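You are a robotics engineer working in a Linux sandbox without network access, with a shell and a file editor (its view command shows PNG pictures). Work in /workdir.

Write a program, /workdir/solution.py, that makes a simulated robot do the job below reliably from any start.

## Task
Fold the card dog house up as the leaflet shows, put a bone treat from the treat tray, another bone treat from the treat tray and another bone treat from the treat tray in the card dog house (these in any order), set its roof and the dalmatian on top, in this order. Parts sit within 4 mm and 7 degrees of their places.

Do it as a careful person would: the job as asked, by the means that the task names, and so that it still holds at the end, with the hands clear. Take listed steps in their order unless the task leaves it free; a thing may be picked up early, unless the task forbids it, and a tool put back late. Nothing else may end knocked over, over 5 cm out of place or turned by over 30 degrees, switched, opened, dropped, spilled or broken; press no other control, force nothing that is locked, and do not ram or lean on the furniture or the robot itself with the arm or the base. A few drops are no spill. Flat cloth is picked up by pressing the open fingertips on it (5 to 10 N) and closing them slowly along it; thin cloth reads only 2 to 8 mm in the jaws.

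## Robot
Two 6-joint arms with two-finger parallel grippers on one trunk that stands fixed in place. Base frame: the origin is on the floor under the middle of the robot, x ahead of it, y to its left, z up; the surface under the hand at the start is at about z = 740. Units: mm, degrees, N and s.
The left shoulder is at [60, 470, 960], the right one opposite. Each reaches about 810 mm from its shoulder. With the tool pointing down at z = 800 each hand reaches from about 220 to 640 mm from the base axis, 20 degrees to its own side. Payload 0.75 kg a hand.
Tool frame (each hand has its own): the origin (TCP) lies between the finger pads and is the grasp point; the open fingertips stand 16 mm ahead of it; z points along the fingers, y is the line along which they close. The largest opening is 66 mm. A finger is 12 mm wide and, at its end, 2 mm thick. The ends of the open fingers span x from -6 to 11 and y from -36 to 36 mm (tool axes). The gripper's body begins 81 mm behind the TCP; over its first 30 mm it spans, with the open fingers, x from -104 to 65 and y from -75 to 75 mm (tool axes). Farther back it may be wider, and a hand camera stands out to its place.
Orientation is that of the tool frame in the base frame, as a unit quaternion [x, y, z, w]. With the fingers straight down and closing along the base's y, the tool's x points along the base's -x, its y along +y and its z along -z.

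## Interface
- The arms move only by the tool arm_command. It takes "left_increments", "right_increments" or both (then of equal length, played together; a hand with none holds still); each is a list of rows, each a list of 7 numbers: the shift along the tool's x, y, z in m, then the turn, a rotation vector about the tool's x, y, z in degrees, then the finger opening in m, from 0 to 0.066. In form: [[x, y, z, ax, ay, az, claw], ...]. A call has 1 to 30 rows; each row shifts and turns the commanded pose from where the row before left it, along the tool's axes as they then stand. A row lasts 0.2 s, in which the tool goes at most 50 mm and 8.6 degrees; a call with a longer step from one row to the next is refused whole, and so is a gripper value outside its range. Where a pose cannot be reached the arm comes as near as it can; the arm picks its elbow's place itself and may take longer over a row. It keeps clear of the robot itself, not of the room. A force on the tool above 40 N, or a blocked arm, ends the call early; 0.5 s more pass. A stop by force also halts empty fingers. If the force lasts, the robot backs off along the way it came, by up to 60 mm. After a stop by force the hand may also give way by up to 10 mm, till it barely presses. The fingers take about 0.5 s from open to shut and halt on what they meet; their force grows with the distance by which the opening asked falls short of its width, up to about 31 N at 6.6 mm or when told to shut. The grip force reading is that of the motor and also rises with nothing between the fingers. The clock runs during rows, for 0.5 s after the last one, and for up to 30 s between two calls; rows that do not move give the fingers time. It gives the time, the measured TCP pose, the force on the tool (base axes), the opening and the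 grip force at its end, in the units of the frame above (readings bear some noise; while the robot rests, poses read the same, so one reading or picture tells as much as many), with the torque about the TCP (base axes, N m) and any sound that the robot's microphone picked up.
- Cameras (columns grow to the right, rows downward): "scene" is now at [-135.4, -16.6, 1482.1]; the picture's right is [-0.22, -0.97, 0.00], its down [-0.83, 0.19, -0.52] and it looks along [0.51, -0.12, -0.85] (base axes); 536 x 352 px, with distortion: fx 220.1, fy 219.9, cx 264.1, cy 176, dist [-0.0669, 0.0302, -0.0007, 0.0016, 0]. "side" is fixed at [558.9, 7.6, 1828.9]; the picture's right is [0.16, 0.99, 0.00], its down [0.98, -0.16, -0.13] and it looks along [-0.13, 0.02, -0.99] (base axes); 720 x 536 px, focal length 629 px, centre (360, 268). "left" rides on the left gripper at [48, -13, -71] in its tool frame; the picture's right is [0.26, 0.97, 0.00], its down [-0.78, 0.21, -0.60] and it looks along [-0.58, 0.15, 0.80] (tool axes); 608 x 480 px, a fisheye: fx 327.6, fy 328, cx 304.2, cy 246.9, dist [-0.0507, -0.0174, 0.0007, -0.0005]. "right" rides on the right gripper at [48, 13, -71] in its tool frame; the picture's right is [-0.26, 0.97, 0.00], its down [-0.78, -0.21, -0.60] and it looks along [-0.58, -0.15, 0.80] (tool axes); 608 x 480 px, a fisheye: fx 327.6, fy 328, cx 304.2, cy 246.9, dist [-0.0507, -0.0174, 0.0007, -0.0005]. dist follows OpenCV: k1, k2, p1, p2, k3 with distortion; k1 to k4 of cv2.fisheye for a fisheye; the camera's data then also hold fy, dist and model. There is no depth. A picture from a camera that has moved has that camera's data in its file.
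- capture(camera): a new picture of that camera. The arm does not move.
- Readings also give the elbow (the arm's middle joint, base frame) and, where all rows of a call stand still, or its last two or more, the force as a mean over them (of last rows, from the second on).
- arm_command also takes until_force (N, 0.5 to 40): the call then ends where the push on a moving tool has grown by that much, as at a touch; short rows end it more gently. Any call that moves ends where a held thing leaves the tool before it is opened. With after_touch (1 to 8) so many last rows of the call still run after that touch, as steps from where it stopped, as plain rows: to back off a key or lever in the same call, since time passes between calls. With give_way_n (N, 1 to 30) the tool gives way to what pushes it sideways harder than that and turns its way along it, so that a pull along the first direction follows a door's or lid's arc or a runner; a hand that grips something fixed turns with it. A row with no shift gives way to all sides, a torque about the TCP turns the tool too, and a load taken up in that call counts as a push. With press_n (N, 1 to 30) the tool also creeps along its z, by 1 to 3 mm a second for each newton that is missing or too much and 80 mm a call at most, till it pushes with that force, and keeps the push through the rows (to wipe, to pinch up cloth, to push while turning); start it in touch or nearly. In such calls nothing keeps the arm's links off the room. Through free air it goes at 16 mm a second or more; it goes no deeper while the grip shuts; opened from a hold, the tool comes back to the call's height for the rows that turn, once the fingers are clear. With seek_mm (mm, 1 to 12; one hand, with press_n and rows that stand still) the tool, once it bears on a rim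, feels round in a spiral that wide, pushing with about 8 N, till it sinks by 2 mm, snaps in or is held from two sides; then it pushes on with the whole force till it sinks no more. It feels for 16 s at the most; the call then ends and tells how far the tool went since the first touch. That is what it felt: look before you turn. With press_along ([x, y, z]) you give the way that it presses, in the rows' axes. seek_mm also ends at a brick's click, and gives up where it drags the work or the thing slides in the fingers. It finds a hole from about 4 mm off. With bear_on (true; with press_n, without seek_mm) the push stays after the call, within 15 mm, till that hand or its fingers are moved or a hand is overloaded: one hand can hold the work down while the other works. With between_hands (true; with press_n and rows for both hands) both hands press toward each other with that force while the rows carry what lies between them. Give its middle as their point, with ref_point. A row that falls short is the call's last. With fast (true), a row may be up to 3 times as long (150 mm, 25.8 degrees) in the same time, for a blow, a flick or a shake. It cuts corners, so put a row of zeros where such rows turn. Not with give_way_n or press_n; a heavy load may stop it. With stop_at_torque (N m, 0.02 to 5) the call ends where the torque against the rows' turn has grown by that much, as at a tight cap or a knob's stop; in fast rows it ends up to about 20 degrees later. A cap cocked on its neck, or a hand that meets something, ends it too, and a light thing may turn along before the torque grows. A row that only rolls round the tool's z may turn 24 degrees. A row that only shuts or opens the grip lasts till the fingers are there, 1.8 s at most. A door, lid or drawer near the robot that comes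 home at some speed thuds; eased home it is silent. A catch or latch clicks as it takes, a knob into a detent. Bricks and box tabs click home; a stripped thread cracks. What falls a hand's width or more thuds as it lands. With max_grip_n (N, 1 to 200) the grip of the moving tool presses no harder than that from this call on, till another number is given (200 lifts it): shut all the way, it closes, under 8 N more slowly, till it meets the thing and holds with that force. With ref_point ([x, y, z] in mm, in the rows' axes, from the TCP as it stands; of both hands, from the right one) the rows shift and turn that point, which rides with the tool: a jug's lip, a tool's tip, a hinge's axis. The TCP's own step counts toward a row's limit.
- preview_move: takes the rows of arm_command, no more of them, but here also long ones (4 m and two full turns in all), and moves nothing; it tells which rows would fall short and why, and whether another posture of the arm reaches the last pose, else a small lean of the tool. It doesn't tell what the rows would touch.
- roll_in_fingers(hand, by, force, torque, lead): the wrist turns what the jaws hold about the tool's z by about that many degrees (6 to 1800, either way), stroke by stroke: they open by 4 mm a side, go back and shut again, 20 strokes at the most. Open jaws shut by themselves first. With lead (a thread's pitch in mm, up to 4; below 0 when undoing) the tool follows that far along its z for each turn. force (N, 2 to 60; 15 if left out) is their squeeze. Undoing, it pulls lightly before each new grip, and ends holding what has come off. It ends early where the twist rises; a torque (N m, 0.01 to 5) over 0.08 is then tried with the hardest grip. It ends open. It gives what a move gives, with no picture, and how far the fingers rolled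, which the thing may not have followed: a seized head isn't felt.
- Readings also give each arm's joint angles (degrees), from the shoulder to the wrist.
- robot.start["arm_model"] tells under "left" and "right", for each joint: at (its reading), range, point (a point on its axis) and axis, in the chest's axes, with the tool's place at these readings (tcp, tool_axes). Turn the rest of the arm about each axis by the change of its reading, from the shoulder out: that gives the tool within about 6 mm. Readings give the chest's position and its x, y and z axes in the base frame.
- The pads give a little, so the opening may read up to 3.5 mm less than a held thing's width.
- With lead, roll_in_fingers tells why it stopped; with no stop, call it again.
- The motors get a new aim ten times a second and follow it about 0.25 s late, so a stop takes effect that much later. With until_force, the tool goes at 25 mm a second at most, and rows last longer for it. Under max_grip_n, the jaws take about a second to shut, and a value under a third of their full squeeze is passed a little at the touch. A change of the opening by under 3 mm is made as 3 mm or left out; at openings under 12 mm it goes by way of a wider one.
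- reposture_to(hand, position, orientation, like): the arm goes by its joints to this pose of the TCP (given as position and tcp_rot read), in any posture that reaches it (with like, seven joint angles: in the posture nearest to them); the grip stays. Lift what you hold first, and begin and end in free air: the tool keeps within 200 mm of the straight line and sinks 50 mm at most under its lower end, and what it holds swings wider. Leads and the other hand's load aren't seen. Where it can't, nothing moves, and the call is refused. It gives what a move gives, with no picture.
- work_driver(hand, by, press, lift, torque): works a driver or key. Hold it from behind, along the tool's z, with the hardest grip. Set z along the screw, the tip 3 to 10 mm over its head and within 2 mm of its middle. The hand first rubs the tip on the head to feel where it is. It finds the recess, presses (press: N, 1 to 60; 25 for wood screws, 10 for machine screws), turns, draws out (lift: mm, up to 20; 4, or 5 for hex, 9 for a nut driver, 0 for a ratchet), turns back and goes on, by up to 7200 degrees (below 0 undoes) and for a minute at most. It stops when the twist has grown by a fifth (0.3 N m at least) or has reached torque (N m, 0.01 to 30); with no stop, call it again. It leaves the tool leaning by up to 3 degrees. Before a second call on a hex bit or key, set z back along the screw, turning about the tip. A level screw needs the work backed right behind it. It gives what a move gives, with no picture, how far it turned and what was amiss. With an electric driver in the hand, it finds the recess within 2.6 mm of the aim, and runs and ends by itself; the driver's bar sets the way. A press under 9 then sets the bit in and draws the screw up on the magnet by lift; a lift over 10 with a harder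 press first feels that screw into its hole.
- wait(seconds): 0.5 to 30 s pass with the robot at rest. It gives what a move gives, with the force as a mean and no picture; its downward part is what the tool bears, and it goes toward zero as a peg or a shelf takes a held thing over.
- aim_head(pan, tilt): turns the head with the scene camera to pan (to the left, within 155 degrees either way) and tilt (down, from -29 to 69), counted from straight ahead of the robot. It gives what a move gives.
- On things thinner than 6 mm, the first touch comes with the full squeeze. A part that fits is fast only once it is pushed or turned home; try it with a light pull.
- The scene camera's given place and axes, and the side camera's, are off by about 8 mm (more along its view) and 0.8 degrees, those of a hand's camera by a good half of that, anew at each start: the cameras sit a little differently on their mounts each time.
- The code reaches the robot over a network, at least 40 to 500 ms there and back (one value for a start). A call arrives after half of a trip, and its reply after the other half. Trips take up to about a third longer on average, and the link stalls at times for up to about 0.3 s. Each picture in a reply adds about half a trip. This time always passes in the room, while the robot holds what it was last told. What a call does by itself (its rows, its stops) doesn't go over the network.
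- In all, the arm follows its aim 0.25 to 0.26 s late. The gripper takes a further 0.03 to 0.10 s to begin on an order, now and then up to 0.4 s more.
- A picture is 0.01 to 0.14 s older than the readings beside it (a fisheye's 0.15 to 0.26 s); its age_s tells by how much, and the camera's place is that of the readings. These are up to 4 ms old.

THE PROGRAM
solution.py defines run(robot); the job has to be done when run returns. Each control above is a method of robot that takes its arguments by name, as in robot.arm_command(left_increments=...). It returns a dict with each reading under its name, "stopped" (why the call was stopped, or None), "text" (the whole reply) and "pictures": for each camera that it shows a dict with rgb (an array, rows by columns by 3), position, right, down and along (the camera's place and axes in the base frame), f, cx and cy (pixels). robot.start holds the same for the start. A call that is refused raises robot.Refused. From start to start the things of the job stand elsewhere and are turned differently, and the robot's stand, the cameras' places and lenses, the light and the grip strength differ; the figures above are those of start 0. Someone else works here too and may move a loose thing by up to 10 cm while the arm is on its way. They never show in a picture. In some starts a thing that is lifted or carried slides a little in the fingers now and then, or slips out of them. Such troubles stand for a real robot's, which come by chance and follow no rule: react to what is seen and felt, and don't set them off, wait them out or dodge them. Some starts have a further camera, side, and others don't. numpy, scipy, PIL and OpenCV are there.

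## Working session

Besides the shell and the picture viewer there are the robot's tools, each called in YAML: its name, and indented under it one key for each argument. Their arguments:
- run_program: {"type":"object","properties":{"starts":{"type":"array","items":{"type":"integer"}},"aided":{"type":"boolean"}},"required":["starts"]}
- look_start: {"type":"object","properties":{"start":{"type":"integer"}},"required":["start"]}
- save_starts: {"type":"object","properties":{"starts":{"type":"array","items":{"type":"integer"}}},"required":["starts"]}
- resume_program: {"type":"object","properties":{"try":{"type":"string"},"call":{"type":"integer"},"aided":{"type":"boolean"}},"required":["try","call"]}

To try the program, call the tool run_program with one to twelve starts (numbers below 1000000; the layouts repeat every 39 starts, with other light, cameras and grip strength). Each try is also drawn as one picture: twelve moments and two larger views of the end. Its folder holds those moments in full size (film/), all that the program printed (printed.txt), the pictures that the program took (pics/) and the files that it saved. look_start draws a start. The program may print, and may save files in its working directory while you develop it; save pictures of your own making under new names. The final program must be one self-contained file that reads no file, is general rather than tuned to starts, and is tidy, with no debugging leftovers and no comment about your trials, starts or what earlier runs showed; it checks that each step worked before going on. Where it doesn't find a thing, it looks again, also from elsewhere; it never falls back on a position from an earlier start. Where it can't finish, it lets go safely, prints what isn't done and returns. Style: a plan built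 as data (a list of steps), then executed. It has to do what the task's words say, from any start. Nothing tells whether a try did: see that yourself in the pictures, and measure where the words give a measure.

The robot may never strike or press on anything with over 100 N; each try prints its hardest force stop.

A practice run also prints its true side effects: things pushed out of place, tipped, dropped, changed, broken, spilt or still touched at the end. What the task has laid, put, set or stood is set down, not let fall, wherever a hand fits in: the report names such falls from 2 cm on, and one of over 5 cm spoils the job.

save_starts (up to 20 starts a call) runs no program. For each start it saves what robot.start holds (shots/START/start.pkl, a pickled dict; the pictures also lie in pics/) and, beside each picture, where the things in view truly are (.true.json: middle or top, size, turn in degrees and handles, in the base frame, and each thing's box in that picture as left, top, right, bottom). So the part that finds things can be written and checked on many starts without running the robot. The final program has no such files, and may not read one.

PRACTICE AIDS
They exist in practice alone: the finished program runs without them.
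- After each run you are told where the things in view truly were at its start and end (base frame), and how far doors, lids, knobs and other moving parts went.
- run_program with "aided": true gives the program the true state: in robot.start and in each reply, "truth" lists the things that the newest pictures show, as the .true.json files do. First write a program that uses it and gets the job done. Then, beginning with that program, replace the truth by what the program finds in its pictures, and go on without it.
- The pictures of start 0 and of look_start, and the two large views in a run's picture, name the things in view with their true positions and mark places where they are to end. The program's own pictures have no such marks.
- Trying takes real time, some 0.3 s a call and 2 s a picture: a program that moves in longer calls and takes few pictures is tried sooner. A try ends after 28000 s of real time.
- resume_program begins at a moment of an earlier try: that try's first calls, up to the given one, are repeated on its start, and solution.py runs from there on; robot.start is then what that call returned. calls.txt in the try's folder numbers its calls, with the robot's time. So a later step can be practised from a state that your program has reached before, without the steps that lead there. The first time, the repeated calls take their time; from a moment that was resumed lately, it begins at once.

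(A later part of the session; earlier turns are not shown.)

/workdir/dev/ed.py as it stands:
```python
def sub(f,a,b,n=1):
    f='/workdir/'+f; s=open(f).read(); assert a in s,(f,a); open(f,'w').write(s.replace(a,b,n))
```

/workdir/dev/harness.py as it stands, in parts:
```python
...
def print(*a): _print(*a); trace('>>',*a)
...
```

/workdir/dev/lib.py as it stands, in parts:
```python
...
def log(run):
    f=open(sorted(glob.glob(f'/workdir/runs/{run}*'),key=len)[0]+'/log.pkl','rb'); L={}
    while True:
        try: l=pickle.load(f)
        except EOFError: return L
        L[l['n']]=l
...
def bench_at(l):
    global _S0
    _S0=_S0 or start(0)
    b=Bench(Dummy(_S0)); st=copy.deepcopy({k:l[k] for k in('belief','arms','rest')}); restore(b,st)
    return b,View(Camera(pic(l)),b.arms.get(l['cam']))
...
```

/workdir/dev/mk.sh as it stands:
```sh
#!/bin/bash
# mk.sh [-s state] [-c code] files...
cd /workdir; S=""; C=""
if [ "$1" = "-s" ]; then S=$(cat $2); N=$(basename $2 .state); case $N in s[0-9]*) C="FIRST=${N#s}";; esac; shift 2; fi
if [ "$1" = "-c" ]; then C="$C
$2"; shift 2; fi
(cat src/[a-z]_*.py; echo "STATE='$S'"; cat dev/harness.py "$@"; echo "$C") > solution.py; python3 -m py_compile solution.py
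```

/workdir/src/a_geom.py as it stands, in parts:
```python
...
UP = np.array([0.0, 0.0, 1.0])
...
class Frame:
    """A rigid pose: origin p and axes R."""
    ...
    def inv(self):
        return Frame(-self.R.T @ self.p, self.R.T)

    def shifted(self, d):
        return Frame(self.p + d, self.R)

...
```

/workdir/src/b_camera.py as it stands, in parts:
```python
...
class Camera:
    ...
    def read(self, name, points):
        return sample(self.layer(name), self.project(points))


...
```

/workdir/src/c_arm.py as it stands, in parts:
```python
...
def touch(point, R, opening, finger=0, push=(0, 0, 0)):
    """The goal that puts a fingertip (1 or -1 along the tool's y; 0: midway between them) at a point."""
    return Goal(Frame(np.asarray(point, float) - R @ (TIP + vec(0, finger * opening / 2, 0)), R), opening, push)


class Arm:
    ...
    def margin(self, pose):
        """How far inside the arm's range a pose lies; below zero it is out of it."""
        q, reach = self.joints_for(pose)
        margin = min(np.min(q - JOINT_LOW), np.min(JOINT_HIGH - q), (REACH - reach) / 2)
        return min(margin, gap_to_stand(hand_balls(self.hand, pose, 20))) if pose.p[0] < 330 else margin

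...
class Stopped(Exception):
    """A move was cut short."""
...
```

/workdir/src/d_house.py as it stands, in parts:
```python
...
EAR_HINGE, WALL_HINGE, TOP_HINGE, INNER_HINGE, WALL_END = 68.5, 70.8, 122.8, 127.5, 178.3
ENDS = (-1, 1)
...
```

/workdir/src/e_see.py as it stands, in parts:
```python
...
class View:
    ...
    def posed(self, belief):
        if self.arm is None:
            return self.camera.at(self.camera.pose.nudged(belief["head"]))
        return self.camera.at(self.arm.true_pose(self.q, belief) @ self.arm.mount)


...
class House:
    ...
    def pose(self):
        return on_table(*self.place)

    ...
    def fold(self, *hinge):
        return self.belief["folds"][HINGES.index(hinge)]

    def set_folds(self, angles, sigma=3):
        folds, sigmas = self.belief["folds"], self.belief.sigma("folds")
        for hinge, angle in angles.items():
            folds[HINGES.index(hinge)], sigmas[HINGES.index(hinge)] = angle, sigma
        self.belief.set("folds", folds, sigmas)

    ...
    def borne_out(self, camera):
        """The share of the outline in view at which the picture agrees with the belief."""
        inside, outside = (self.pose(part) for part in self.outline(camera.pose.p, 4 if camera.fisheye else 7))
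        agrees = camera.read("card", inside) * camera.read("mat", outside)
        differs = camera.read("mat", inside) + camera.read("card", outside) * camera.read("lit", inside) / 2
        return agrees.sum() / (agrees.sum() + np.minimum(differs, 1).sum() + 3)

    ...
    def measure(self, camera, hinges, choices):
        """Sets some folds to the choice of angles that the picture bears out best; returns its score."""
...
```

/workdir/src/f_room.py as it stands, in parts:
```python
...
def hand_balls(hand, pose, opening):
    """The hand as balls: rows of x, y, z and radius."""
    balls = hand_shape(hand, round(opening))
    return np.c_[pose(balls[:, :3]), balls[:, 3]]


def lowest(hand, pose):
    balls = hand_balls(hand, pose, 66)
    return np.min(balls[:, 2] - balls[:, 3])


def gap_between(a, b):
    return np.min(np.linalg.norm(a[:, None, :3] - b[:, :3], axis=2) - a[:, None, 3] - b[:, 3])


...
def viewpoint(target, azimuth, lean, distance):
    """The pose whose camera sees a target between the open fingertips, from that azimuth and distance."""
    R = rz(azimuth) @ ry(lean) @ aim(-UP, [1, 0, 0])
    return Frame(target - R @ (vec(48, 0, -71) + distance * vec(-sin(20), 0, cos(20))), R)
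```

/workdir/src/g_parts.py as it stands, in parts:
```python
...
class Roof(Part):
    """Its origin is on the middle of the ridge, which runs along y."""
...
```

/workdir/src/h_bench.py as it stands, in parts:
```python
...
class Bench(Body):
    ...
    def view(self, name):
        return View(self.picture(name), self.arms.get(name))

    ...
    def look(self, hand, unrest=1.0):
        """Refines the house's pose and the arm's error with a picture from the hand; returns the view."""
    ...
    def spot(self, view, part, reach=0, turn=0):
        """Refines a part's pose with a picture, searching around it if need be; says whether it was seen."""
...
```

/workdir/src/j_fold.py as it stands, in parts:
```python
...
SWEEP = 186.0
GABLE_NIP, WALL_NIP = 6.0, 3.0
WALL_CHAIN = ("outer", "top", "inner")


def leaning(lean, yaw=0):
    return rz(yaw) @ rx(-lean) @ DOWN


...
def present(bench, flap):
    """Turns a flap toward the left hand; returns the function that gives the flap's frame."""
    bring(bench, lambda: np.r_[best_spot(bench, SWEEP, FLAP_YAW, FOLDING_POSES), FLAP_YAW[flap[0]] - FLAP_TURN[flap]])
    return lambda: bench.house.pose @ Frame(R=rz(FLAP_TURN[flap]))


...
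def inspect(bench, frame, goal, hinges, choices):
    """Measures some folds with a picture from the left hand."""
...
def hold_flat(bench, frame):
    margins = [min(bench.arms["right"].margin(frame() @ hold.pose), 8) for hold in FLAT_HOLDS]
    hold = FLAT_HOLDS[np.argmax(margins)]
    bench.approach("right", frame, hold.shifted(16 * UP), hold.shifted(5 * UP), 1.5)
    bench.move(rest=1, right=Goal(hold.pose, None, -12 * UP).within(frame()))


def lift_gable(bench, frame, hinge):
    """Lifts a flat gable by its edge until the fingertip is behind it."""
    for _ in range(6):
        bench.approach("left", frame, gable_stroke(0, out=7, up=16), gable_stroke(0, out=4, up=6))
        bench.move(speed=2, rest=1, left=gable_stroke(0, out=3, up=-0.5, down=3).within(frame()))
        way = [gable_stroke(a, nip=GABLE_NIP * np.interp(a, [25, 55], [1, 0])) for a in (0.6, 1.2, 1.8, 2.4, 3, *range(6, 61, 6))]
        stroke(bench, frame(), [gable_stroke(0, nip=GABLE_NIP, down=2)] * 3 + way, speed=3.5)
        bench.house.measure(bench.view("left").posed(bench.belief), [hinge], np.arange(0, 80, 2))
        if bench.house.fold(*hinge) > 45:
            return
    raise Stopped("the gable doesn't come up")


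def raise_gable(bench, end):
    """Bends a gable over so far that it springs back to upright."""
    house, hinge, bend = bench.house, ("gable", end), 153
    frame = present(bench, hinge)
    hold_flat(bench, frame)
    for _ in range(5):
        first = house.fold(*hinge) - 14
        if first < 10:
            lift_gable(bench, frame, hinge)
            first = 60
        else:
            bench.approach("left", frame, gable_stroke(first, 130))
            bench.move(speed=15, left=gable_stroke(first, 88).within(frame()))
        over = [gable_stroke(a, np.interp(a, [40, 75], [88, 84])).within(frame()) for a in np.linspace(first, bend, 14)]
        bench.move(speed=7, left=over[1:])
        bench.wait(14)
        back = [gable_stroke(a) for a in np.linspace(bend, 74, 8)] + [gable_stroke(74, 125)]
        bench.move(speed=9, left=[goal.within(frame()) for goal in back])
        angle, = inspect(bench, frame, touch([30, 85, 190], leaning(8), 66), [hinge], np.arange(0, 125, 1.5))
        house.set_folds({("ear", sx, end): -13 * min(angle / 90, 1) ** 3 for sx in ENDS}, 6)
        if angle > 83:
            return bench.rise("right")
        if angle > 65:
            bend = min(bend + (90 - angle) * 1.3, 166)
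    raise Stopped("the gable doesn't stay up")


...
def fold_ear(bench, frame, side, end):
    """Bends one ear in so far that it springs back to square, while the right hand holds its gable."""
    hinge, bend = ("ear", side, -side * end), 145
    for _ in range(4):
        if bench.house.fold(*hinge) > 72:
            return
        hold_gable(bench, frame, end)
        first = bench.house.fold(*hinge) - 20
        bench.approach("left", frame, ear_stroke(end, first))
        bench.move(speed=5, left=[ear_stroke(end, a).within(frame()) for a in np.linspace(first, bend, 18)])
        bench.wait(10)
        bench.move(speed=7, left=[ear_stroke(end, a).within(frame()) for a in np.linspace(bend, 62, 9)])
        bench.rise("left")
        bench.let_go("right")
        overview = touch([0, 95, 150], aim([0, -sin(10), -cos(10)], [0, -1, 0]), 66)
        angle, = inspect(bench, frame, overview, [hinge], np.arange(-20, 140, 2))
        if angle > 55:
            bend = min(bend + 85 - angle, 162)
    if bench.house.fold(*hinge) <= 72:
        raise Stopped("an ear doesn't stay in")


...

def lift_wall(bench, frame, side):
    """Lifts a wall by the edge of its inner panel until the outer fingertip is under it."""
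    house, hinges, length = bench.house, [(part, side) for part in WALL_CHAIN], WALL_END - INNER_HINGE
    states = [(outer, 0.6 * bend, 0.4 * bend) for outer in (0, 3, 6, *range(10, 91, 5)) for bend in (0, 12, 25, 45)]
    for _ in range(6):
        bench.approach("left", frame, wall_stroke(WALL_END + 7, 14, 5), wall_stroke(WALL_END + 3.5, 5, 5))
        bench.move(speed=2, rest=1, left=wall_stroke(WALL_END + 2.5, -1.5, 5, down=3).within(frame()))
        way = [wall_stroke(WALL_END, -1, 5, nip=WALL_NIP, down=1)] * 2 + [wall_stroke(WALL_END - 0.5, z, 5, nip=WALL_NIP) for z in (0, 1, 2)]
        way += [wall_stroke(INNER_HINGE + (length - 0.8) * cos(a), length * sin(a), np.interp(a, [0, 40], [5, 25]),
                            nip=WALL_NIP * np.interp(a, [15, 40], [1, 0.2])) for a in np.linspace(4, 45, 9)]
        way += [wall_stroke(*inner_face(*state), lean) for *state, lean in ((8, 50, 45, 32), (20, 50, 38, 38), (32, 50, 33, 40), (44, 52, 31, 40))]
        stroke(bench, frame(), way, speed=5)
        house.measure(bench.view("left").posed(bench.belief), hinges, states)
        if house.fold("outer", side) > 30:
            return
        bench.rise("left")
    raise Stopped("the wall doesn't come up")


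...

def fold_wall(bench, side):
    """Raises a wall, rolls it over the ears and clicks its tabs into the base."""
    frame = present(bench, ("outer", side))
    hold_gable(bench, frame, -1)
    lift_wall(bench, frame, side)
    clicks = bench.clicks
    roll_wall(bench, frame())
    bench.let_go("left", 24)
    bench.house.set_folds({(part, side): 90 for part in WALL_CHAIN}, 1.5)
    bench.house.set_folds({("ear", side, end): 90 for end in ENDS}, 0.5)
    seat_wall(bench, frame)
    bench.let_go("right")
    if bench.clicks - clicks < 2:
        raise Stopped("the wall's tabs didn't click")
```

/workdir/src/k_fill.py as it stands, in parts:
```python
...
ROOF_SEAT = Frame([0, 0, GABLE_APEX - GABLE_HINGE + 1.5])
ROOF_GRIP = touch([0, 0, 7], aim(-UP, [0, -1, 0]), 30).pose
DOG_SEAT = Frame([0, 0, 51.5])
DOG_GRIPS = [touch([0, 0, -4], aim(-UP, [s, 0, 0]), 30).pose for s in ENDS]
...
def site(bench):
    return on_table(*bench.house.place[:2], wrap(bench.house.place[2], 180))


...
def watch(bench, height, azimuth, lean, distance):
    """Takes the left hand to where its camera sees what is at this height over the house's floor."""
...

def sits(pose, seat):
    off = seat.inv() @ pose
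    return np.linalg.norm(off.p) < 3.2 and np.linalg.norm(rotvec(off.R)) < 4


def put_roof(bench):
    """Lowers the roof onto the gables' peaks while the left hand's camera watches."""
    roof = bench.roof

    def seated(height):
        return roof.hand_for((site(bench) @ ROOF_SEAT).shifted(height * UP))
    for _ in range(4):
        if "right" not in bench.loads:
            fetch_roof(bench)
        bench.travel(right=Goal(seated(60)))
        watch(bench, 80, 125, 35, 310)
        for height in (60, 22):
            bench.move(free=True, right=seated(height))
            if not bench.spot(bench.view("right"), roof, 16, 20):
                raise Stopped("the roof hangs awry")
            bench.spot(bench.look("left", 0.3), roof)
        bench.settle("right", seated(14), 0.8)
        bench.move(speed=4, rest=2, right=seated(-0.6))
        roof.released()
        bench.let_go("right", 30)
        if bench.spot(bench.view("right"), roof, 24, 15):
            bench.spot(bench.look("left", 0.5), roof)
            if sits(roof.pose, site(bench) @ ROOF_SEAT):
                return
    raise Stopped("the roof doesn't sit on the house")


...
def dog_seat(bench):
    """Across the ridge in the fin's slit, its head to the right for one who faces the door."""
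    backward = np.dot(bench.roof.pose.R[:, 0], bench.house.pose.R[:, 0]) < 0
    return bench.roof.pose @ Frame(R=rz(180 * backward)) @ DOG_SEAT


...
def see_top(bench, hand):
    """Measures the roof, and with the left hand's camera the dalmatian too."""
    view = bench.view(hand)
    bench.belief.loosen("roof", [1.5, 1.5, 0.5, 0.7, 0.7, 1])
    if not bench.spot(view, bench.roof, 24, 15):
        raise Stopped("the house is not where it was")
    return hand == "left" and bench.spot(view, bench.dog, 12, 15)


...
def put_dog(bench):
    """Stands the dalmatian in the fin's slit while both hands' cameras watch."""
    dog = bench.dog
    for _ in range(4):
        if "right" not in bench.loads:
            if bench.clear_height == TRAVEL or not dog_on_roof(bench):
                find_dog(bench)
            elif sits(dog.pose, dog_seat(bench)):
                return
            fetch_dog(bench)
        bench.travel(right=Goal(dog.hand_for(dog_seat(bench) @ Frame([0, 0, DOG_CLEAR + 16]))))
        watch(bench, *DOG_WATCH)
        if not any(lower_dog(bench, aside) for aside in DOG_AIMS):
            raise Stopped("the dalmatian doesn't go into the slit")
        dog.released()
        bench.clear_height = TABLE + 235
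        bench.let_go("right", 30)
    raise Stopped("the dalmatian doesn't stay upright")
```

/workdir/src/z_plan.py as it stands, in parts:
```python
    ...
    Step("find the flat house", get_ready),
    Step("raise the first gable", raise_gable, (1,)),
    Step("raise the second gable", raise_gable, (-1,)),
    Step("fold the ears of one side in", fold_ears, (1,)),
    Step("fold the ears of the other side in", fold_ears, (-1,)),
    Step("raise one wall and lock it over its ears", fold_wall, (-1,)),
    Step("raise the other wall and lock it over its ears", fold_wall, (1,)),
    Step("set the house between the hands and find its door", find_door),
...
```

View /workdir/v/a.png

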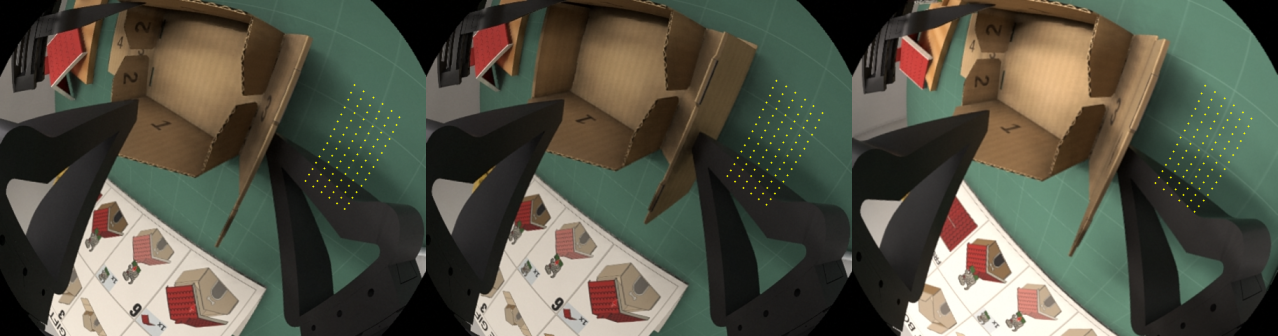

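```bash
cd /workdir/dev && python3 - <<'E'
from ed import sub
J='src/j_fold.py'; K='src/k_fill.py'; Z='src/z_plan.py'
sub(J,'''def lift_gable(bench, frame, hinge):''','''def came_up(camera, frame, radius):
    """Whether the mat shows where a flap lay, this far out."""
    patch = frame([(x, radius + y, 0) for x in range(-30, 31, 6) for y in range(-15, 16, 6)])
    return camera.read("mat", patch).sum() > camera.read("card", patch).sum()


def lift_gable(bench, frame, hinge):''')
sub(J,'''        bench.house.measure(bench.view("left").posed(bench.belief), [hinge], np.arange(0, 80, 2))
        if bench.house.fold(*hinge) > 45:
            return
    raise Stopped("the gable doesn't come up")
''','''        camera = bench.view("left").posed(bench.belief)
        if came_up(camera, frame(), 119):
            return
        bench.house.measure(camera, [hinge], np.arange(0, 32, 2))
    raise Stopped("the gable doesn't come up")


def inspect_gable(bench, frame, end):
    angle, = inspect(bench, frame, touch([30, 85, 190], leaning(8), 66), [("gable", end)], np.arange(0, 125, 1.5))
    bench.house.set_folds({("ear", sx, end): -13 * min(angle / 90, 1) ** 3 for sx in ENDS}, 6)
    return angle


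def mind_gable(bench, end):
    """Finds how far a gable stands after a stroke that was cut short."""
    inspect_gable(bench, present(bench, ("gable", end)), end)
''')
sub(J,'''    frame = present(bench, hinge)
    hold_flat(bench, frame)
''','''    if house.fold(*hinge) > GABLE_UPRIGHT:
        return
    frame = present(bench, hinge)
    hold_flat(bench, frame)
''')
sub(J,'''        angle, = inspect(bench, frame, touch([30, 85, 190], leaning(8), 66), [hinge], np.arange(0, 125, 1.5))
        house.set_folds({("ear", sx, end): -13 * min(angle / 90, 1) ** 3 for sx in ENDS}, 6)
        if angle > 83:''','''        angle = inspect_gable(bench, frame, end)
        if angle > GABLE_UPRIGHT:''')
sub(J,'GABLE_NIP, WALL_NIP = 6.0, 3.0\n','GABLE_NIP, WALL_NIP = 6.0, 3.0\nGABLE_UPRIGHT, EAR_SQUARE = 83.0, 72.0\n')
sub(J,'fold(*hinge) > 72:','fold(*hinge) > EAR_SQUARE:')
sub(J,'fold(*hinge) <= 72:','fold(*hinge) <= EAR_SQUARE:')
sub(J,'''def lift_wall(bench, frame, side):''','''def lift_wall(bench, frame):''')
sub(J,'''    house, hinges, length = bench.house, [(part, side) for part in WALL_CHAIN], WALL_END - INNER_HINGE
    states = [(outer, 0.6 * bend, 0.4 * bend) for outer in (0, 3, 6, *range(10, 91, 5)) for bend in (0, 12, 25, 45)]
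''','''    length = WALL_END - INNER_HINGE
''')
sub(J,'''        house.measure(bench.view("left").posed(bench.belief), hinges, states)
        if house.fold("outer", side) > 30:
            return
''','''        if came_up(bench.view("left").posed(bench.belief), frame(), 150):
            return
''')
sub(J,'''def fold_wall(bench, side):
    """Raises a wall, rolls it over the ears and clicks its tabs into the base."""''','''def fold_wall(bench, side, clicks):
    """Raises a wall, rolls it over the ears and presses its tabs home, which makes this many clicks in all."""''')
sub(J,'''    lift_wall(bench, frame, side)
    clicks = bench.clicks
''','''    lift_wall(bench, frame)
''')
sub(J,'if bench.clicks - clicks < 2:','if bench.clicks < clicks:')
sub(Z,'fold_wall, (-1,))','fold_wall, (-1, 2))'); sub(Z,'fold_wall, (1,))','fold_wall, (1, 4))')
sub(Z,'raise_gable, (1,))','raise_gable, (1,), lambda bench: mind_gable(bench, 1))'); sub(Z,'raise_gable, (-1,))','raise_gable, (-1,), lambda bench: mind_gable(bench, -1))')
sub(K,'DOG_SEAT = Frame([0, 0, 51.5])','DOG_SEAT = Frame([0.4, 0, 51.5])')
sub(K,'''def sits(pose, seat):
    off = seat.inv() @ pose
    return np.linalg.norm(off.p) < 3.2 and''','''def sits(pose, seat, tolerance):
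    off = seat.inv() @ pose
    return np.linalg.norm(off.p) < tolerance and''')
sub(K,'sits(roof.pose, site(bench) @ ROOF_SEAT)','sits(roof.pose, site(bench) @ ROOF_SEAT, 5.5)')
sub(K,'sits(dog.pose, dog_seat(bench))','sits(dog.pose, dog_seat(bench), 3)')
sub(K,'watch(bench, 80, 125, 35, 310)','watch(bench, 55, 125, 35, 320)')
sub(K,'bench.look("left", 0.5), roof','bench.look("left"), roof')
sub(K,'bench.spot(view, bench.dog, 12, 15)','bench.spot(view, bench.dog, 16, 24)')
E
cat > t17.py <<'E'
from lib import *
L=log('039_start44')
for n in (488,499,510):
    b,v=bench_at(L[n]); b.spot(v,b.roof,24,15); t=time.time(); r=b.spot(v,b.dog,16,24); print(r,b.dog.borne_out(v.posed(b.belief)),b.house.pose.inv()(b.dog.pose.p),b.belief['dog'],time.time()-t)
L=log('039_start41'); b,v=bench_at(L[max(n for n,l in L.items() if l['tag'][-1]=='put_roof')])
for args in ((80,125,35,310),(55,125,35,320),(120,95,45,240)):
    p=viewpoint(site(b)([0,0,args[0]]),args[1],args[2],args[3]); B=hand_balls('left',p,66)
    print(args,b.arms['left'].margin(p),lowest('left',p),[gap_between(B,hand_balls('right',(site(b)@ROOF_SEAT@ROOF_GRIP).shifted(h*UP),30)) for h in (0,60)], np.min(np.linalg.norm(B[:,None,:3]-(site(b)@ROOF_SEAT).shifted(60*UP)(Roof.rim),axis=2)-B[:,None,3]))
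E
python3 t17.py; cd ..; dev/mk.sh -c 'VERBOSE=0'
```

```text
True 0.9473684210526315 [  1.6   0.6 190.6] [ 0.  -0.   6.4  0.   0.6 -0. ] 0.23584532737731934
True 1.0 [  1.1  -2.6 193.5] [-0.3 -0.   6.9 -0.   0.8  0. ] 0.2379016876220703
True 1.0 [  2.6   0.1 192.7] [-0.4 -0.   7.3  0.   0.6 -0. ] 0.2218003273010254
(80, 125, 35, 310) 17.088804163034293 955.467668799408 [np.float64(68.71761116705629), np.float64(72.78273498889592)] 126.33978083206588
(55, 125, 35, 320) 12.971473940591675 936.2034331629127 [np.float64(80.94747394247695), np.float64(70.98923384473582)] 118.96436781079076
(120, 95, 45, 240) 28.38634261066254 933.4917060837698 [np.float64(31.087992291023532), np.float64(24.738549113629446)] 78.81592963896202
```

run_program:
  starts: [49,50,51,52,53,54,55,56,57,58,59,60]
  aided: true

```text
start 49: the program ran to its end; ended at 1034 s after 583 calls; force stops 0; side effects: none; picture: runs/040_start49/film.png
truly, at the start (base frame, mm): card dog house middle [449.0, 29.0, 741.0], turned -60.0 degrees; bone treat middle [518.0, 279.0, 753.0], turned -11.0 degrees; card dog house inside top [453.0, 31.0, 742.0], turned -60.0 degrees; bone treat middle [533.0, 339.0, 753.0], turned -4.0 degrees; bone treat middle [503.0, 219.0, 753.0], turned -18.0 degrees; red dog house roof middle [527.0, -285.0, 792.0], turned 2.0 degrees; stamped dalmatian middle [331.0, -338.0, 804.0], turned -96.0 degrees; card dog house left inner wall middle [373.0, 162.0, 741.0], turned to -0.0 degrees (shut 90.0, open 0.0); card dog house left wall top middle [387.0, 137.0, 741.0], turned to -0.0 degrees (shut 90.0, open 0.0); card dog house left outer wall middle [401.0, 113.0, 741.0], turned to 0.0 degrees (shut 90.0, open 0.0); card dog house left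 back ear middle [473.0, 149.0, 741.0], turned to 0.0 degrees (shut 90.0, open 0.0); card dog house left front ear middle [333.0, 69.0, 741.0], turned to -0.0 degrees (shut 90.0, open 0.0); treat tray middle [518.0, 279.0, 746.0], turned -11.0 degrees; card dog house back gable middle [534.0, 77.0, 741.0], turned to -0.0 degrees (shut 90.0, open 0.0); card dog house right front ear middle [426.0, -92.0, 741.0], turned to 0.0 degrees (shut 90.0, open 0.0); card dog house front gable middle [365.0, -20.0, 741.0], turned to -0.0 degrees (shut 90.0, open 0.0)
truly, at the end (base frame, mm): card dog house middle [379.0, -19.0, 741.0], turned 180.0 degrees; bone treat middle [381.0, -15.0, 750.0], turned 91.0 degrees; card dog house inside top [379.0, -23.0, 742.0], turned 180.0 degrees; bone treat middle [349.0, -19.0, 750.0], turned 90.0 degrees; bone treat middle [417.0, -19.0, 750.0], turned 92.0 degrees; red dog house roof middle [379.0, -17.0, 825.0], turned 0.0 degrees; stamped dalmatian middle [379.0, -17.0, 897.0], turned 180.0 degrees; roof holder middle [409.0, -347.0, 754.0], turned -96.0 degrees; treat tray middle [518.0, 279.0, 746.0], turned -11.0 degrees; card dog house back gable middle [378.0, -75.0, 783.0], turned to 89.3 degrees (shut 90.0, open 0.0); card dog house right back ear middle [310.0, -50.0, 766.0], turned to 89.5 degrees (shut 90.0, open 0.0); card dog house front gable middle [379.0, 39.0, 783.0], turned to 88.0 degrees (shut 90.0, open 0.0)
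truly, parts that move: card dog house left inner wall turns from 90 (shut) to 0 (open) degrees: -0 at the start, -0 to 96.1 on the way, 90.4 at the end; card dog house left wall top turns from 90 (shut) to 0 (open) degrees: -0 at the start, -0 to 100.7 on the way, 89.3 at the end; card dog house left outer wall turns from 90 (shut) to 0 (open) degrees: 0 at the start, -0.4 to 90.5 on the way, 89.5 at the end; card dog house left back ear turns from 90 (shut) to 0 (open) degrees: 0 at the start, -27.5 to 154.1 on the way, 89.5 at the end; card dog house left front ear turns from 90 (shut) to 0 (open) degrees: -0 at the start, -27.5 to 140.2 on the way, 89.5 at the end; card dog house back gable turns from 90 (shut) to 0 (open) degrees: -0 at the start, -0 to 153 on the way, 89.3 at the end; card dog house right front ear turns from 90 (shut) to 0 (open) degrees: 0 at the start, -27.5 to 155.3 on the way, 89.5 at the end; card dog house front gable turns from 90 (shut) to 0 (open) degrees: -0 at the start, -0 to 152.6 on the way, 88 at the end
All steps are done.

start 50: the program ran to its end; ended at 953 s after 496 calls; force stops 0; side effects: none; picture: runs/040_start50/film.png
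truly, at the start (base frame, mm): card dog house middle [457.0, -97.0, 741.0], turned -87.0 degrees; bone treat middle [435.0, 229.0, 753.0], turned 173.0 degrees; card dog house inside top [461.0, -97.0, 742.0], turned -87.0 degrees; bone treat middle [453.0, 289.0, 753.0], turned 166.0 degrees; bone treat middle [471.0, 348.0, 753.0], turned 159.0 degrees; red dog house roof middle [501.0, -334.0, 792.0], turned -81.0 degrees; stamped dalmatian middle [302.0, -423.0, 804.0], turned -92.0 degrees; card dog house right front ear middle [382.0, -194.0, 741.0], turned to 0.0 degrees (shut 90.0, open 0.0); card dog house right wall top middle [463.0, -223.0, 741.0], turned to -0.0 degrees (shut 90.0, open 0.0); card dog house right inner wall middle [465.0, -250.0, 741.0], turned to -0.0 degrees (shut 90.0, open 0.0); card dog house right outer wall middle [462.0, -194.0, 741.0], turned to -0.0 degrees (shut 90.0, open 0.0); card dog house front gable middle [360.0, -102.0, 741.0], turned to -0.0 degrees (shut 90.0, open 0.0); card dog house right back ear middle [542.0, -186.0, 741.0], turned to 0.0 degrees (shut 90.0, open 0.0); card dog house left inner wall middle [450.0, 56.0, 741.0], turned to -0.0 degrees (shut 90.0, open 0.0); card dog house left front ear middle [373.0, -9.0, 741.0], turned to -0.0 degrees (shut 90.0, open 0.0); roof holder middle [380.0, -425.0, 754.0], turned -92.0 degrees
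truly, at the end (base frame, mm): card dog house middle [374.0, -26.0, 741.0], turned -178.0 degrees; bone treat middle [371.0, -23.0, 750.0], turned -89.0 degrees; card dog house inside top [374.0, -30.0, 742.0], turned -178.0 degrees; bone treat middle [346.0, -25.0, 750.0], turned -89.0 degrees; bone treat middle [410.0, -19.0, 750.0], turned -89.0 degrees; red dog house roof middle [374.0, -27.0, 825.0], turned 2.0 degrees; stamped dalmatian middle [375.0, -26.0, 897.0], turned -178.0 degrees; roof holder middle [380.0, -425.0, 754.0], turned -92.0 degrees; treat tray middle [453.0, 289.0, 746.0], turned 166.0 degrees; card dog house back gable middle [376.0, -82.0, 783.0], turned to 89.9 degrees (shut 90.0, open 0.0); card dog house right back ear middle [306.0, -59.0, 765.0], turned to 89.5 degrees (shut 90.0, open 0.0); card dog house right wall top middle [305.0, -28.0, 793.0], turned to 90.8 degrees (shut 90.0, open 0.0); card dog house right outer wall middle [303.0, -28.0, 767.0], turned to 89.5 degrees (shut 90.0, open 0.0); card dog house right inner wall middle [308.0, -28.0, 767.0], turned to 89.4 degrees (shut 90.0, open 0.0)
truly, parts that move: card dog house right front ear turns from 90 (shut) to 0 (open) degrees: 0 at the start, -25.3 to 154.3 on the way, 89.5 at the end; card dog house right wall top turns from 90 (shut) to 0 (open) degrees: -0 at the start, -0 to 103 on the way, 90.8 at the end; card dog house right inner wall turns from 90 (shut) to 0 (open) degrees: -0 at the start, -0.1 to 98.2 on the way, 89.4 at the end; card dog house right outer wall turns from 90 (shut) to 0 (open) degrees: -0 at the start, -0.4 to 90.5 on the way, 89.5 at the end; card dog house front gable turns from 90 (shut) to 0 (open) degrees: -0 at the start, -0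 to 151.4 on the way, 89.3 at the end; card dog house right back ear turns from 90 (shut) to 0 (open) degrees: 0 at the start, -22.5 to 143.1 on the way, 89.5 at the end; card dog house left inner wall turns from 90 (shut) to 0 (open) degrees: -0 at the start, -0.1 to 96.8 on the way, 88.8 at the end; card dog house left front ear turns from 90 (shut) to 0 (open) degrees: -0 at the start, -25.3 to 143.2 on the way, 89.5 at the end
All steps are done.

start 51: the program ran to its end; ended at 1157 s after 685 calls; force stops 0; side effects: none; picture: runs/040_start51/film.png
truly, at the start (base frame, mm): card dog house middle [416.0, 70.0, 741.0], turned 91.0 degrees; bone treat middle [493.0, 310.0, 753.0], turned -3.0 degrees; card dog house inside top [412.0, 70.0, 742.0], turned 91.0 degrees; bone treat middle [492.0, 434.0, 753.0], turned 11.0 degrees; bone treat middle [493.0, 372.0, 753.0], turned 4.0 degrees; red dog house roof middle [510.0, -283.0, 792.0], turned 104.0 degrees; stamped dalmatian middle [399.0, -272.0, 804.0], turned -76.0 degrees; card dog house left back ear middle [338.0, -25.0, 741.0], turned to 0.0 degrees (shut 90.0, open 0.0); card dog house right inner wall middle [413.0, 223.0, 741.0], turned to -0.0 degrees (shut 90.0, open 0.0); card dog house left outer wall middle [419.0, -27.0, 741.0], turned to 0.0 degrees (shut 90.0, open 0.0); card dog house left wall top middle [419.0, -55.0, 741.0], turned to -0.0 degrees (shut 90.0, open 0.0); card dog house right wall top middle [414.0, 195.0, 741.0], turned to -0.0 degrees (shut 90.0, open 0.0); card dog house left inner wall middle [420.0, -83.0, 741.0], turned to -0.0 degrees (shut 90.0, open 0.0); card dog house right outer wall middle [414.0, 167.0, 741.0], turned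 to 0.0 degrees (shut 90.0, open 0.0); card dog house back gable middle [319.0, 68.0, 741.0], turned to -0.0 degrees (shut 90.0, open 0.0); treat tray middle [493.0, 372.0, 746.0], turned 4.0 degrees
truly, at the end (base frame, mm): card dog house middle [378.0, -6.0, 741.0], turned -180.0 degrees; bone treat middle [378.0, -6.0, 750.0], turned 92.0 degrees; card dog house inside top [378.0, -10.0, 742.0], turned -180.0 degrees; bone treat middle [344.0, -10.0, 750.0], turned 91.0 degrees; bone treat middle [413.0, -9.0, 750.0], turned 90.0 degrees; red dog house roof middle [378.0, -5.0, 825.0], turned -180.0 degrees; stamped dalmatian middle [378.0, -5.0, 897.0], turned 180.0 degrees; treat tray middle [493.0, 372.0, 746.0], turned 4.0 degrees; roof holder middle [474.0, -254.0, 754.0], turned -76.0 degrees; card dog house back gable middle [378.0, -63.0, 783.0], turned to 89.0 degrees (shut 90.0, open 0.0); card dog house right back ear middle [309.0, -38.0, 766.0], turned to 89.5 degrees (shut 90.0, open 0.0); card dog house front gable middle [378.0, 50.0, 783.0], turned to 89.2 degrees (shut 90.0, open 0.0); card dog house right wall top middle [309.0, -6.0, 793.0], turned to 90.4 degrees (shut 90.0, open 0.0)
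truly, parts that move: card dog house left back ear turns from 90 (shut) to 0 (open) degrees: 0 at the start, -32.9 to 151.1 on the way, 89.5 at the end; card dog house right inner wall turns from 90 (shut) to 0 (open) degrees: -0 at the start, -0 to 100.2 on the way, 89.5 at the end; card dog house left outer wall turns from 90 (shut) to 0 (open) degrees: 0 at the start, -0.2 to 90.5 on the way, 89.5 at the end; card dog house left wall top turns from 90 (shut) to 0 (open) degrees: -0 at the start, -0 to 99.8 on the way, 90.4 at the end; card dog house right wall top turns from 90 (shut) to 0 (open) degrees: -0 at the start, -0 to 100.5 on the way, 90.4 at the end; card dog house left inner wall turns from 90 (shut) to 0 (open) degrees: -0 at the start, -0.1 to 98.1 on the way, 89.6 at the end; card dog house right outer wall turns from 90 (shut) to 0 (open) degrees: 0 at the start, -0.2 to 90.5 on the way, 89.5 at the end; card dog house back gable turns from 90 (shut) to 0 (open) degrees: -0 at the start, -0 to 154.3 on the way, 89 at the end
Trying to put the third treat in: the treat is not between the fingers
Trying to set the dalmatian on top: the dalmatian doesn't stay upright
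All steps are done.

start 52: the program ran to its end; ended at 709 s after 369 calls; force stops 3, the hardest at 40 N; side effects: kennel is still touched; kennel left inner is still touched; picture: runs/040_start52/film.png
truly, at the start (base frame, mm): card dog house middle [290.0, -76.0, 741.0], turned 150.0 degrees; bone treat middle [460.0, 207.0, 753.0], turned -143.0 degrees; card dog house inside top [288.0, -79.0, 742.0], turned 150.0 degrees; bone treat middle [433.0, 263.0, 753.0], turned -150.0 degrees; bone treat middle [406.0, 319.0, 753.0], turned -157.0 degrees; red dog house roof middle [403.0, -289.0, 793.0], turned 56.0 degrees; stamped dalmatian middle [278.0, -328.0, 804.0], turned -106.0 degrees; card dog house left inner wall middle [422.0, -154.0, 741.0], turned to 0.0 degrees (shut 90.0, open 0.0); card dog house left back ear middle [330.0, -192.0, 741.0], turned to 0.0 degrees (shut 90.0, open 0.0); card dog house left wall top middle [398.0, -139.0, 741.0], turned to 0.0 degrees (shut 90.0, open 0.0); card dog house left outer wall middle [374.0, -125.0, 741.0], turned to -0.0 degrees (shut 90.0, open 0.0); roof holder middle [353.0, -349.0, 754.0], turned -106.0 degrees; card dog house left front ear middle [411.0, -54.0, 741.0], turned to -0.0 degrees (shut 90.0, open 0.0); card dog house back gable middle [241.0, -160.0, 741.0], turned to 0.0 degrees (shut 90.0, open 0.0); card dog house front gable middle [340.0, 8.0, 741.0], turned to -0.0 degrees (shut 90.0, open 0.0); card dog house right front ear middle [251.0, 40.0, 741.0], turned to 0.0 degrees (shut 90.0, open 0.0)
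truly, at the end (base frame, mm): card dog house middle [257.0, 353.0, 971.0], turned -90.0 degrees; bone treat middle [454.0, 235.0, 753.0], turned -144.0 degrees; card dog house inside top [261.0, 352.0, 972.0], turned -90.0 degrees; bone treat middle [428.0, 292.0, 753.0], turned -151.0 degrees; bone treat middle [401.0, 348.0, 753.0], turned -158.0 degrees; red dog house roof middle [437.0, -288.0, 792.0], turned 38.0 degrees; stamped dalmatian middle [278.0, -328.0, 804.0], turned -106.0 degrees; card dog house left outer wall middle [258.0, 401.0, 1030.0], turned to 88.5 degrees (shut 90.0, open 0.0); card dog house left inner wall middle [258.0, 386.0, 1029.0], turned to 108.2 degrees (shut 90.0, open 0.0); card dog house left back ear middle [290.0, 399.0, 1028.0], turned to 89.4 degrees (shut 90.0, open 0.0); card dog house left front ear middle [226.0, 399.0, 1028.0], turned to 89.4 degrees (shut 90.0, open 0.0); card dog house left wall top middle [258.0, 386.0, 1054.0], turned to 48.0 degrees (shut 90.0, open 0.0); card dog house back gable middle [314.0, 332.0, 1007.0], turned to 89.1 degrees (shut 90.0, open 0.0); card dog house front gable middle [201.0, 332.0, 1007.0], turned to 88.7 degrees (shut 90.0, open 0.0); card dog house right inner wall middle [257.0, 283.0, 960.0], turned to 87.4 degrees (shut 90.0, open 0.0); card dog house right outer wall middle [257.0, 279.0, 957.0], turned to 89.5 degrees (shut 90.0, open 0.0)
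truly, parts that move: card dog house left inner wall turns from 90 (shut) to 0 (open) degrees: 0 at the start, 0 to 141 on the way, 108.2 at the end; card dog house left back ear turns from 90 (shut) to 0 (open) degrees: 0 at the start, -34.6 to 155.4 on the way, 89.4 at the end; card dog house left wall top turns from 90 (shut) to 0 (open) degrees: 0 at the start, 0 to 84 on the way, 48 at the end; card dog house left outer wall turns from 90 (shut) to 0 (open) degrees: -0 at the start, -0.1 to 90.5 on the way, 88.5 at the end; card dog house left front ear turns from 90 (shut) to 0 (open) degrees: -0 at the start, -35.7 to 141.8 on the way, 89.4 at the end; card dog house back gable turns from 90 (shut) to 0 (open) degrees: 0 at the start, 0 to 154.6 on the way, 89.1 at the end; card dog house front gable turns from 90 (shut) to 0 (open) degrees: -0 at the start, -0 to 154.8 on the way, 88.7 at the end; card dog house right front ear turns from 90 (shut) to 0 (open) degrees: 0 at the start, -35.7 to 156.9 on the way, 89.5 at the end
Trying to raise one wall and lock it over its ears: stopped in row 2 (left hand): the force on the tool passed its limit at 40 N (the readings are from after the stop); the commanded pose is now the measured one
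Trying to raise one wall and lock it over its ears: stopped in row 2 (left hand): the force on the tool passed its limit at 40 N (the readings are from after the stop); the commanded pose is now the measured one
Trying to raise the other wall and lock it over its ears: stopped in row 5 (left hand): the force on the tool passed its limit at 40 N (the readings are from after the stop); the commanded pose is now the measured one
Drawing the left hand back: stopped in row 5 (left hand): the arm was blocked; the commanded pose is now the measured one
Trying to raise the other wall and lock it over its ears: stopped in row 4 (left hand): the held thing left the tool; the commanded pose is now the measured one
Trying to raise the other wall and lock it over its ears: the card house is not to be seen
Trying to raise the other wall and lock it over its ears: the card house is not to be seen
Trying to raise the other wall and lock it over its ears: the card house is not to be seen
Not done: raise the other wall and lock it over its ears; set the house between the hands and find its door; put the first treat in; put the second treat in; put the third treat in; set the roof on; set the dalmatian on top

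start 53: the program ran to its end; ended at 871 s after 504 calls; force stops 0; side effects: none; picture: runs/040_start53/film.png
truly, at the start (base frame, mm): card dog house middle [373.0, 110.0, 741.0], turned -167.0 degrees; bone treat middle [318.0, 443.0, 753.0], turned 75.0 degrees; card dog house inside top [374.0, 106.0, 742.0], turned -167.0 degrees; bone treat middle [430.0, 389.0, 753.0], turned 61.0 degrees; bone treat middle [374.0, 416.0, 753.0], turned 68.0 degrees; red dog house roof middle [425.0, -210.0, 792.0], turned 21.0 degrees; stamped dalmatian middle [280.0, -297.0, 804.0], turned -97.0 degrees; card dog house back gable middle [395.0, 15.0, 741.0], turned to -0.0 degrees (shut 90.0, open 0.0); card dog house right back ear middle [301.0, 11.0, 741.0], turned to 0.0 degrees (shut 90.0, open 0.0); card dog house right outer wall middle [279.0, 89.0, 741.0], turned to 0.0 degrees (shut 90.0, open 0.0); card dog house right wall top middle [251.0, 82.0, 741.0], turned to -0.0 degrees (shut 90.0, open 0.0); card dog house left back ear middle [482.0, 52.0, 741.0], turned to 0.0 degrees (shut 90.0, open 0.0); card dog house right inner wall middle [224.0, 76.0, 741.0], turned to -0.0 degrees (shut 90.0, open 0.0); card dog house front gable middle [352.0, 205.0, 741.0], turned to -0.0 degrees (shut 90.0, open 0.0); card dog house left front ear middle [446.0, 209.0, 741.0], turned to -0.0 degrees (shut 90.0, open 0.0); card dog house left outer wall middle [468.0, 131.0, 741.0], turned to 0.0 degrees (shut 90.0, open 0.0)
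truly, at the end (base frame, mm): card dog house middle [344.0, 6.0, 741.0], turned -1.0 degrees; bone treat middle [343.0, 4.0, 750.0], turned -90.0 degrees; card dog house inside top [344.0, 10.0, 742.0], turned -1.0 degrees; bone treat middle [308.0, 4.0, 750.0], turned -91.0 degrees; bone treat middle [375.0, 2.0, 750.0], turned -91.0 degrees; red dog house roof middle [344.0, 2.0, 825.0], turned -1.0 degrees; stamped dalmatian middle [344.0, 3.0, 897.0], turned -1.0 degrees; treat tray middle [374.0, 416.0, 746.0], turned 68.0 degrees; roof holder middle [358.0, -306.0, 754.0], turned -97.0 degrees; card dog house back gable middle [345.0, 62.0, 783.0], turned to 90.1 degrees (shut 90.0, open 0.0); card dog house front gable middle [343.0, -50.0, 783.0], turned to 89.2 degrees (shut 90.0, open 0.0); card dog house left back ear middle [276.0, 39.0, 765.0], turned to 89.5 degrees (shut 90.0, open 0.0); card dog house left front ear middle [275.0, -24.0, 766.0], turned to 89.5 degrees (shut 90.0, open 0.0); card dog house left wall top middle [275.0, 7.0, 793.0], turned to 90.9 degrees (shut 90.0, open 0.0)
truly, parts that move: card dog house back gable turns from 90 (shut) to 0 (open) degrees: -0 at the start, -0 to 153.4 on the way, 90.1 at the end; card dog house right back ear turns from 90 (shut) to 0 (open) degrees: 0 at the start, -28.7 to 141.5 on the way, 89.5 at the end; card dog house right outer wall turns from 90 (shut) to 0 (open) degrees: 0 at the start, -0.3 to 89.8 on the way, 89.5 at the end; card dog house right wall top turns from 90 (shut) to 0 (open) degrees: -0 at the start, -0 to 91.9 on the way, 90.6 at the end; card dog house left back ear turns from 90 (shut) to 0 (open) degrees: 0 at the start, -28.6 to 151.7 on the way, 89.5 at the end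; card dog house right inner wall turns from 90 (shut) to 0 (open) degrees: -0 at the start, -0.1 to 102.6 on the way, 88.6 at the end; card dog house front gable turns from 90 (shut) to 0 (open) degrees: -0 at the start, -0 to 152.4 on the way, 89.2 at the end; card dog house left front ear turns from 90 (shut) to 0 (open) degrees: -0 at the start, -27.6 to 140.4 on the way, 89.5 at the end
All steps are done.

start 54: the program ran to its end; ended at 962 s after 549 calls; force stops 0; side effects: none; picture: runs/040_start54/film.png
truly, at the start (base frame, mm): card dog house middle [304.0, -84.0, 741.0], turned -128.0 degrees; bone treat middle [315.0, 256.0, 753.0], turned 134.0 degrees; card dog house inside top [307.0, -86.0, 742.0], turned -128.0 degrees; bone treat middle [367.0, 290.0, 753.0], turned 127.0 degrees; bone treat middle [419.0, 324.0, 753.0], turned 120.0 degrees; red dog house roof middle [417.0, -344.0, 792.0], turned 18.0 degrees; stamped dalmatian middle [276.0, -376.0, 804.0], turned -86.0 degrees; card dog house left front ear middle [297.0, 39.0, 741.0], turned to -0.0 degrees (shut 90.0, open 0.0); card dog house left inner wall middle [398.0, 37.0, 741.0], turned to -0.0 degrees (shut 90.0, open 0.0); card dog house left wall top middle [381.0, 15.0, 741.0], turned to -0.0 degrees (shut 90.0, open 0.0); card dog house left outer wall middle [363.0, -7.0, 741.0], turned to 0.0 degrees (shut 90.0, open 0.0); card dog house back gable middle [381.0, -144.0, 741.0], turned to -0.0 degrees (shut 90.0, open 0.0); card dog house right back ear middle [310.0, -207.0, 741.0], turned to 0.0 degrees (shut 90.0, open 0.0); card dog house right outer wall middle [244.0, -160.0, 741.0], turned to 0.0 degrees (shut 90.0, open 0.0);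 treat tray middle [367.0, 290.0, 746.0], turned 127.0 degrees; card dog house front gable middle [226.0, -24.0, 741.0], turned to -0.0 degrees (shut 90.0, open 0.0)
truly, at the end (base frame, mm): card dog house middle [377.0, -21.0, 741.0], turned -2.0 degrees; bone treat middle [379.0, -19.0, 750.0], turned -93.0 degrees; card dog house inside top [377.0, -17.0, 742.0], turned -2.0 degrees; bone treat middle [348.0, -21.0, 750.0], turned -92.0 degrees; bone treat middle [413.0, -22.0, 750.0], turned -91.0 degrees; red dog house roof middle [377.0, -21.0, 825.0], turned -2.0 degrees; stamped dalmatian middle [376.0, -20.0, 897.0], turned -2.0 degrees; roof holder middle [353.0, -370.0, 754.0], turned -86.0 degrees; treat tray middle [367.0, 290.0, 746.0], turned 127.0 degrees; card dog house front gable middle [375.0, -77.0, 783.0], turned to 90.0 degrees (shut 90.0, open 0.0); card dog house left front ear middle [307.0, -50.0, 765.0], turned to 89.5 degrees (shut 90.0, open 0.0); card dog house left wall top middle [308.0, -18.0, 793.0], turned to 90.3 degrees (shut 90.0, open 0.0); card dog house back gable middle [379.0, 36.0, 783.0], turned to 88.7 degrees (shut 90.0, open 0.0)
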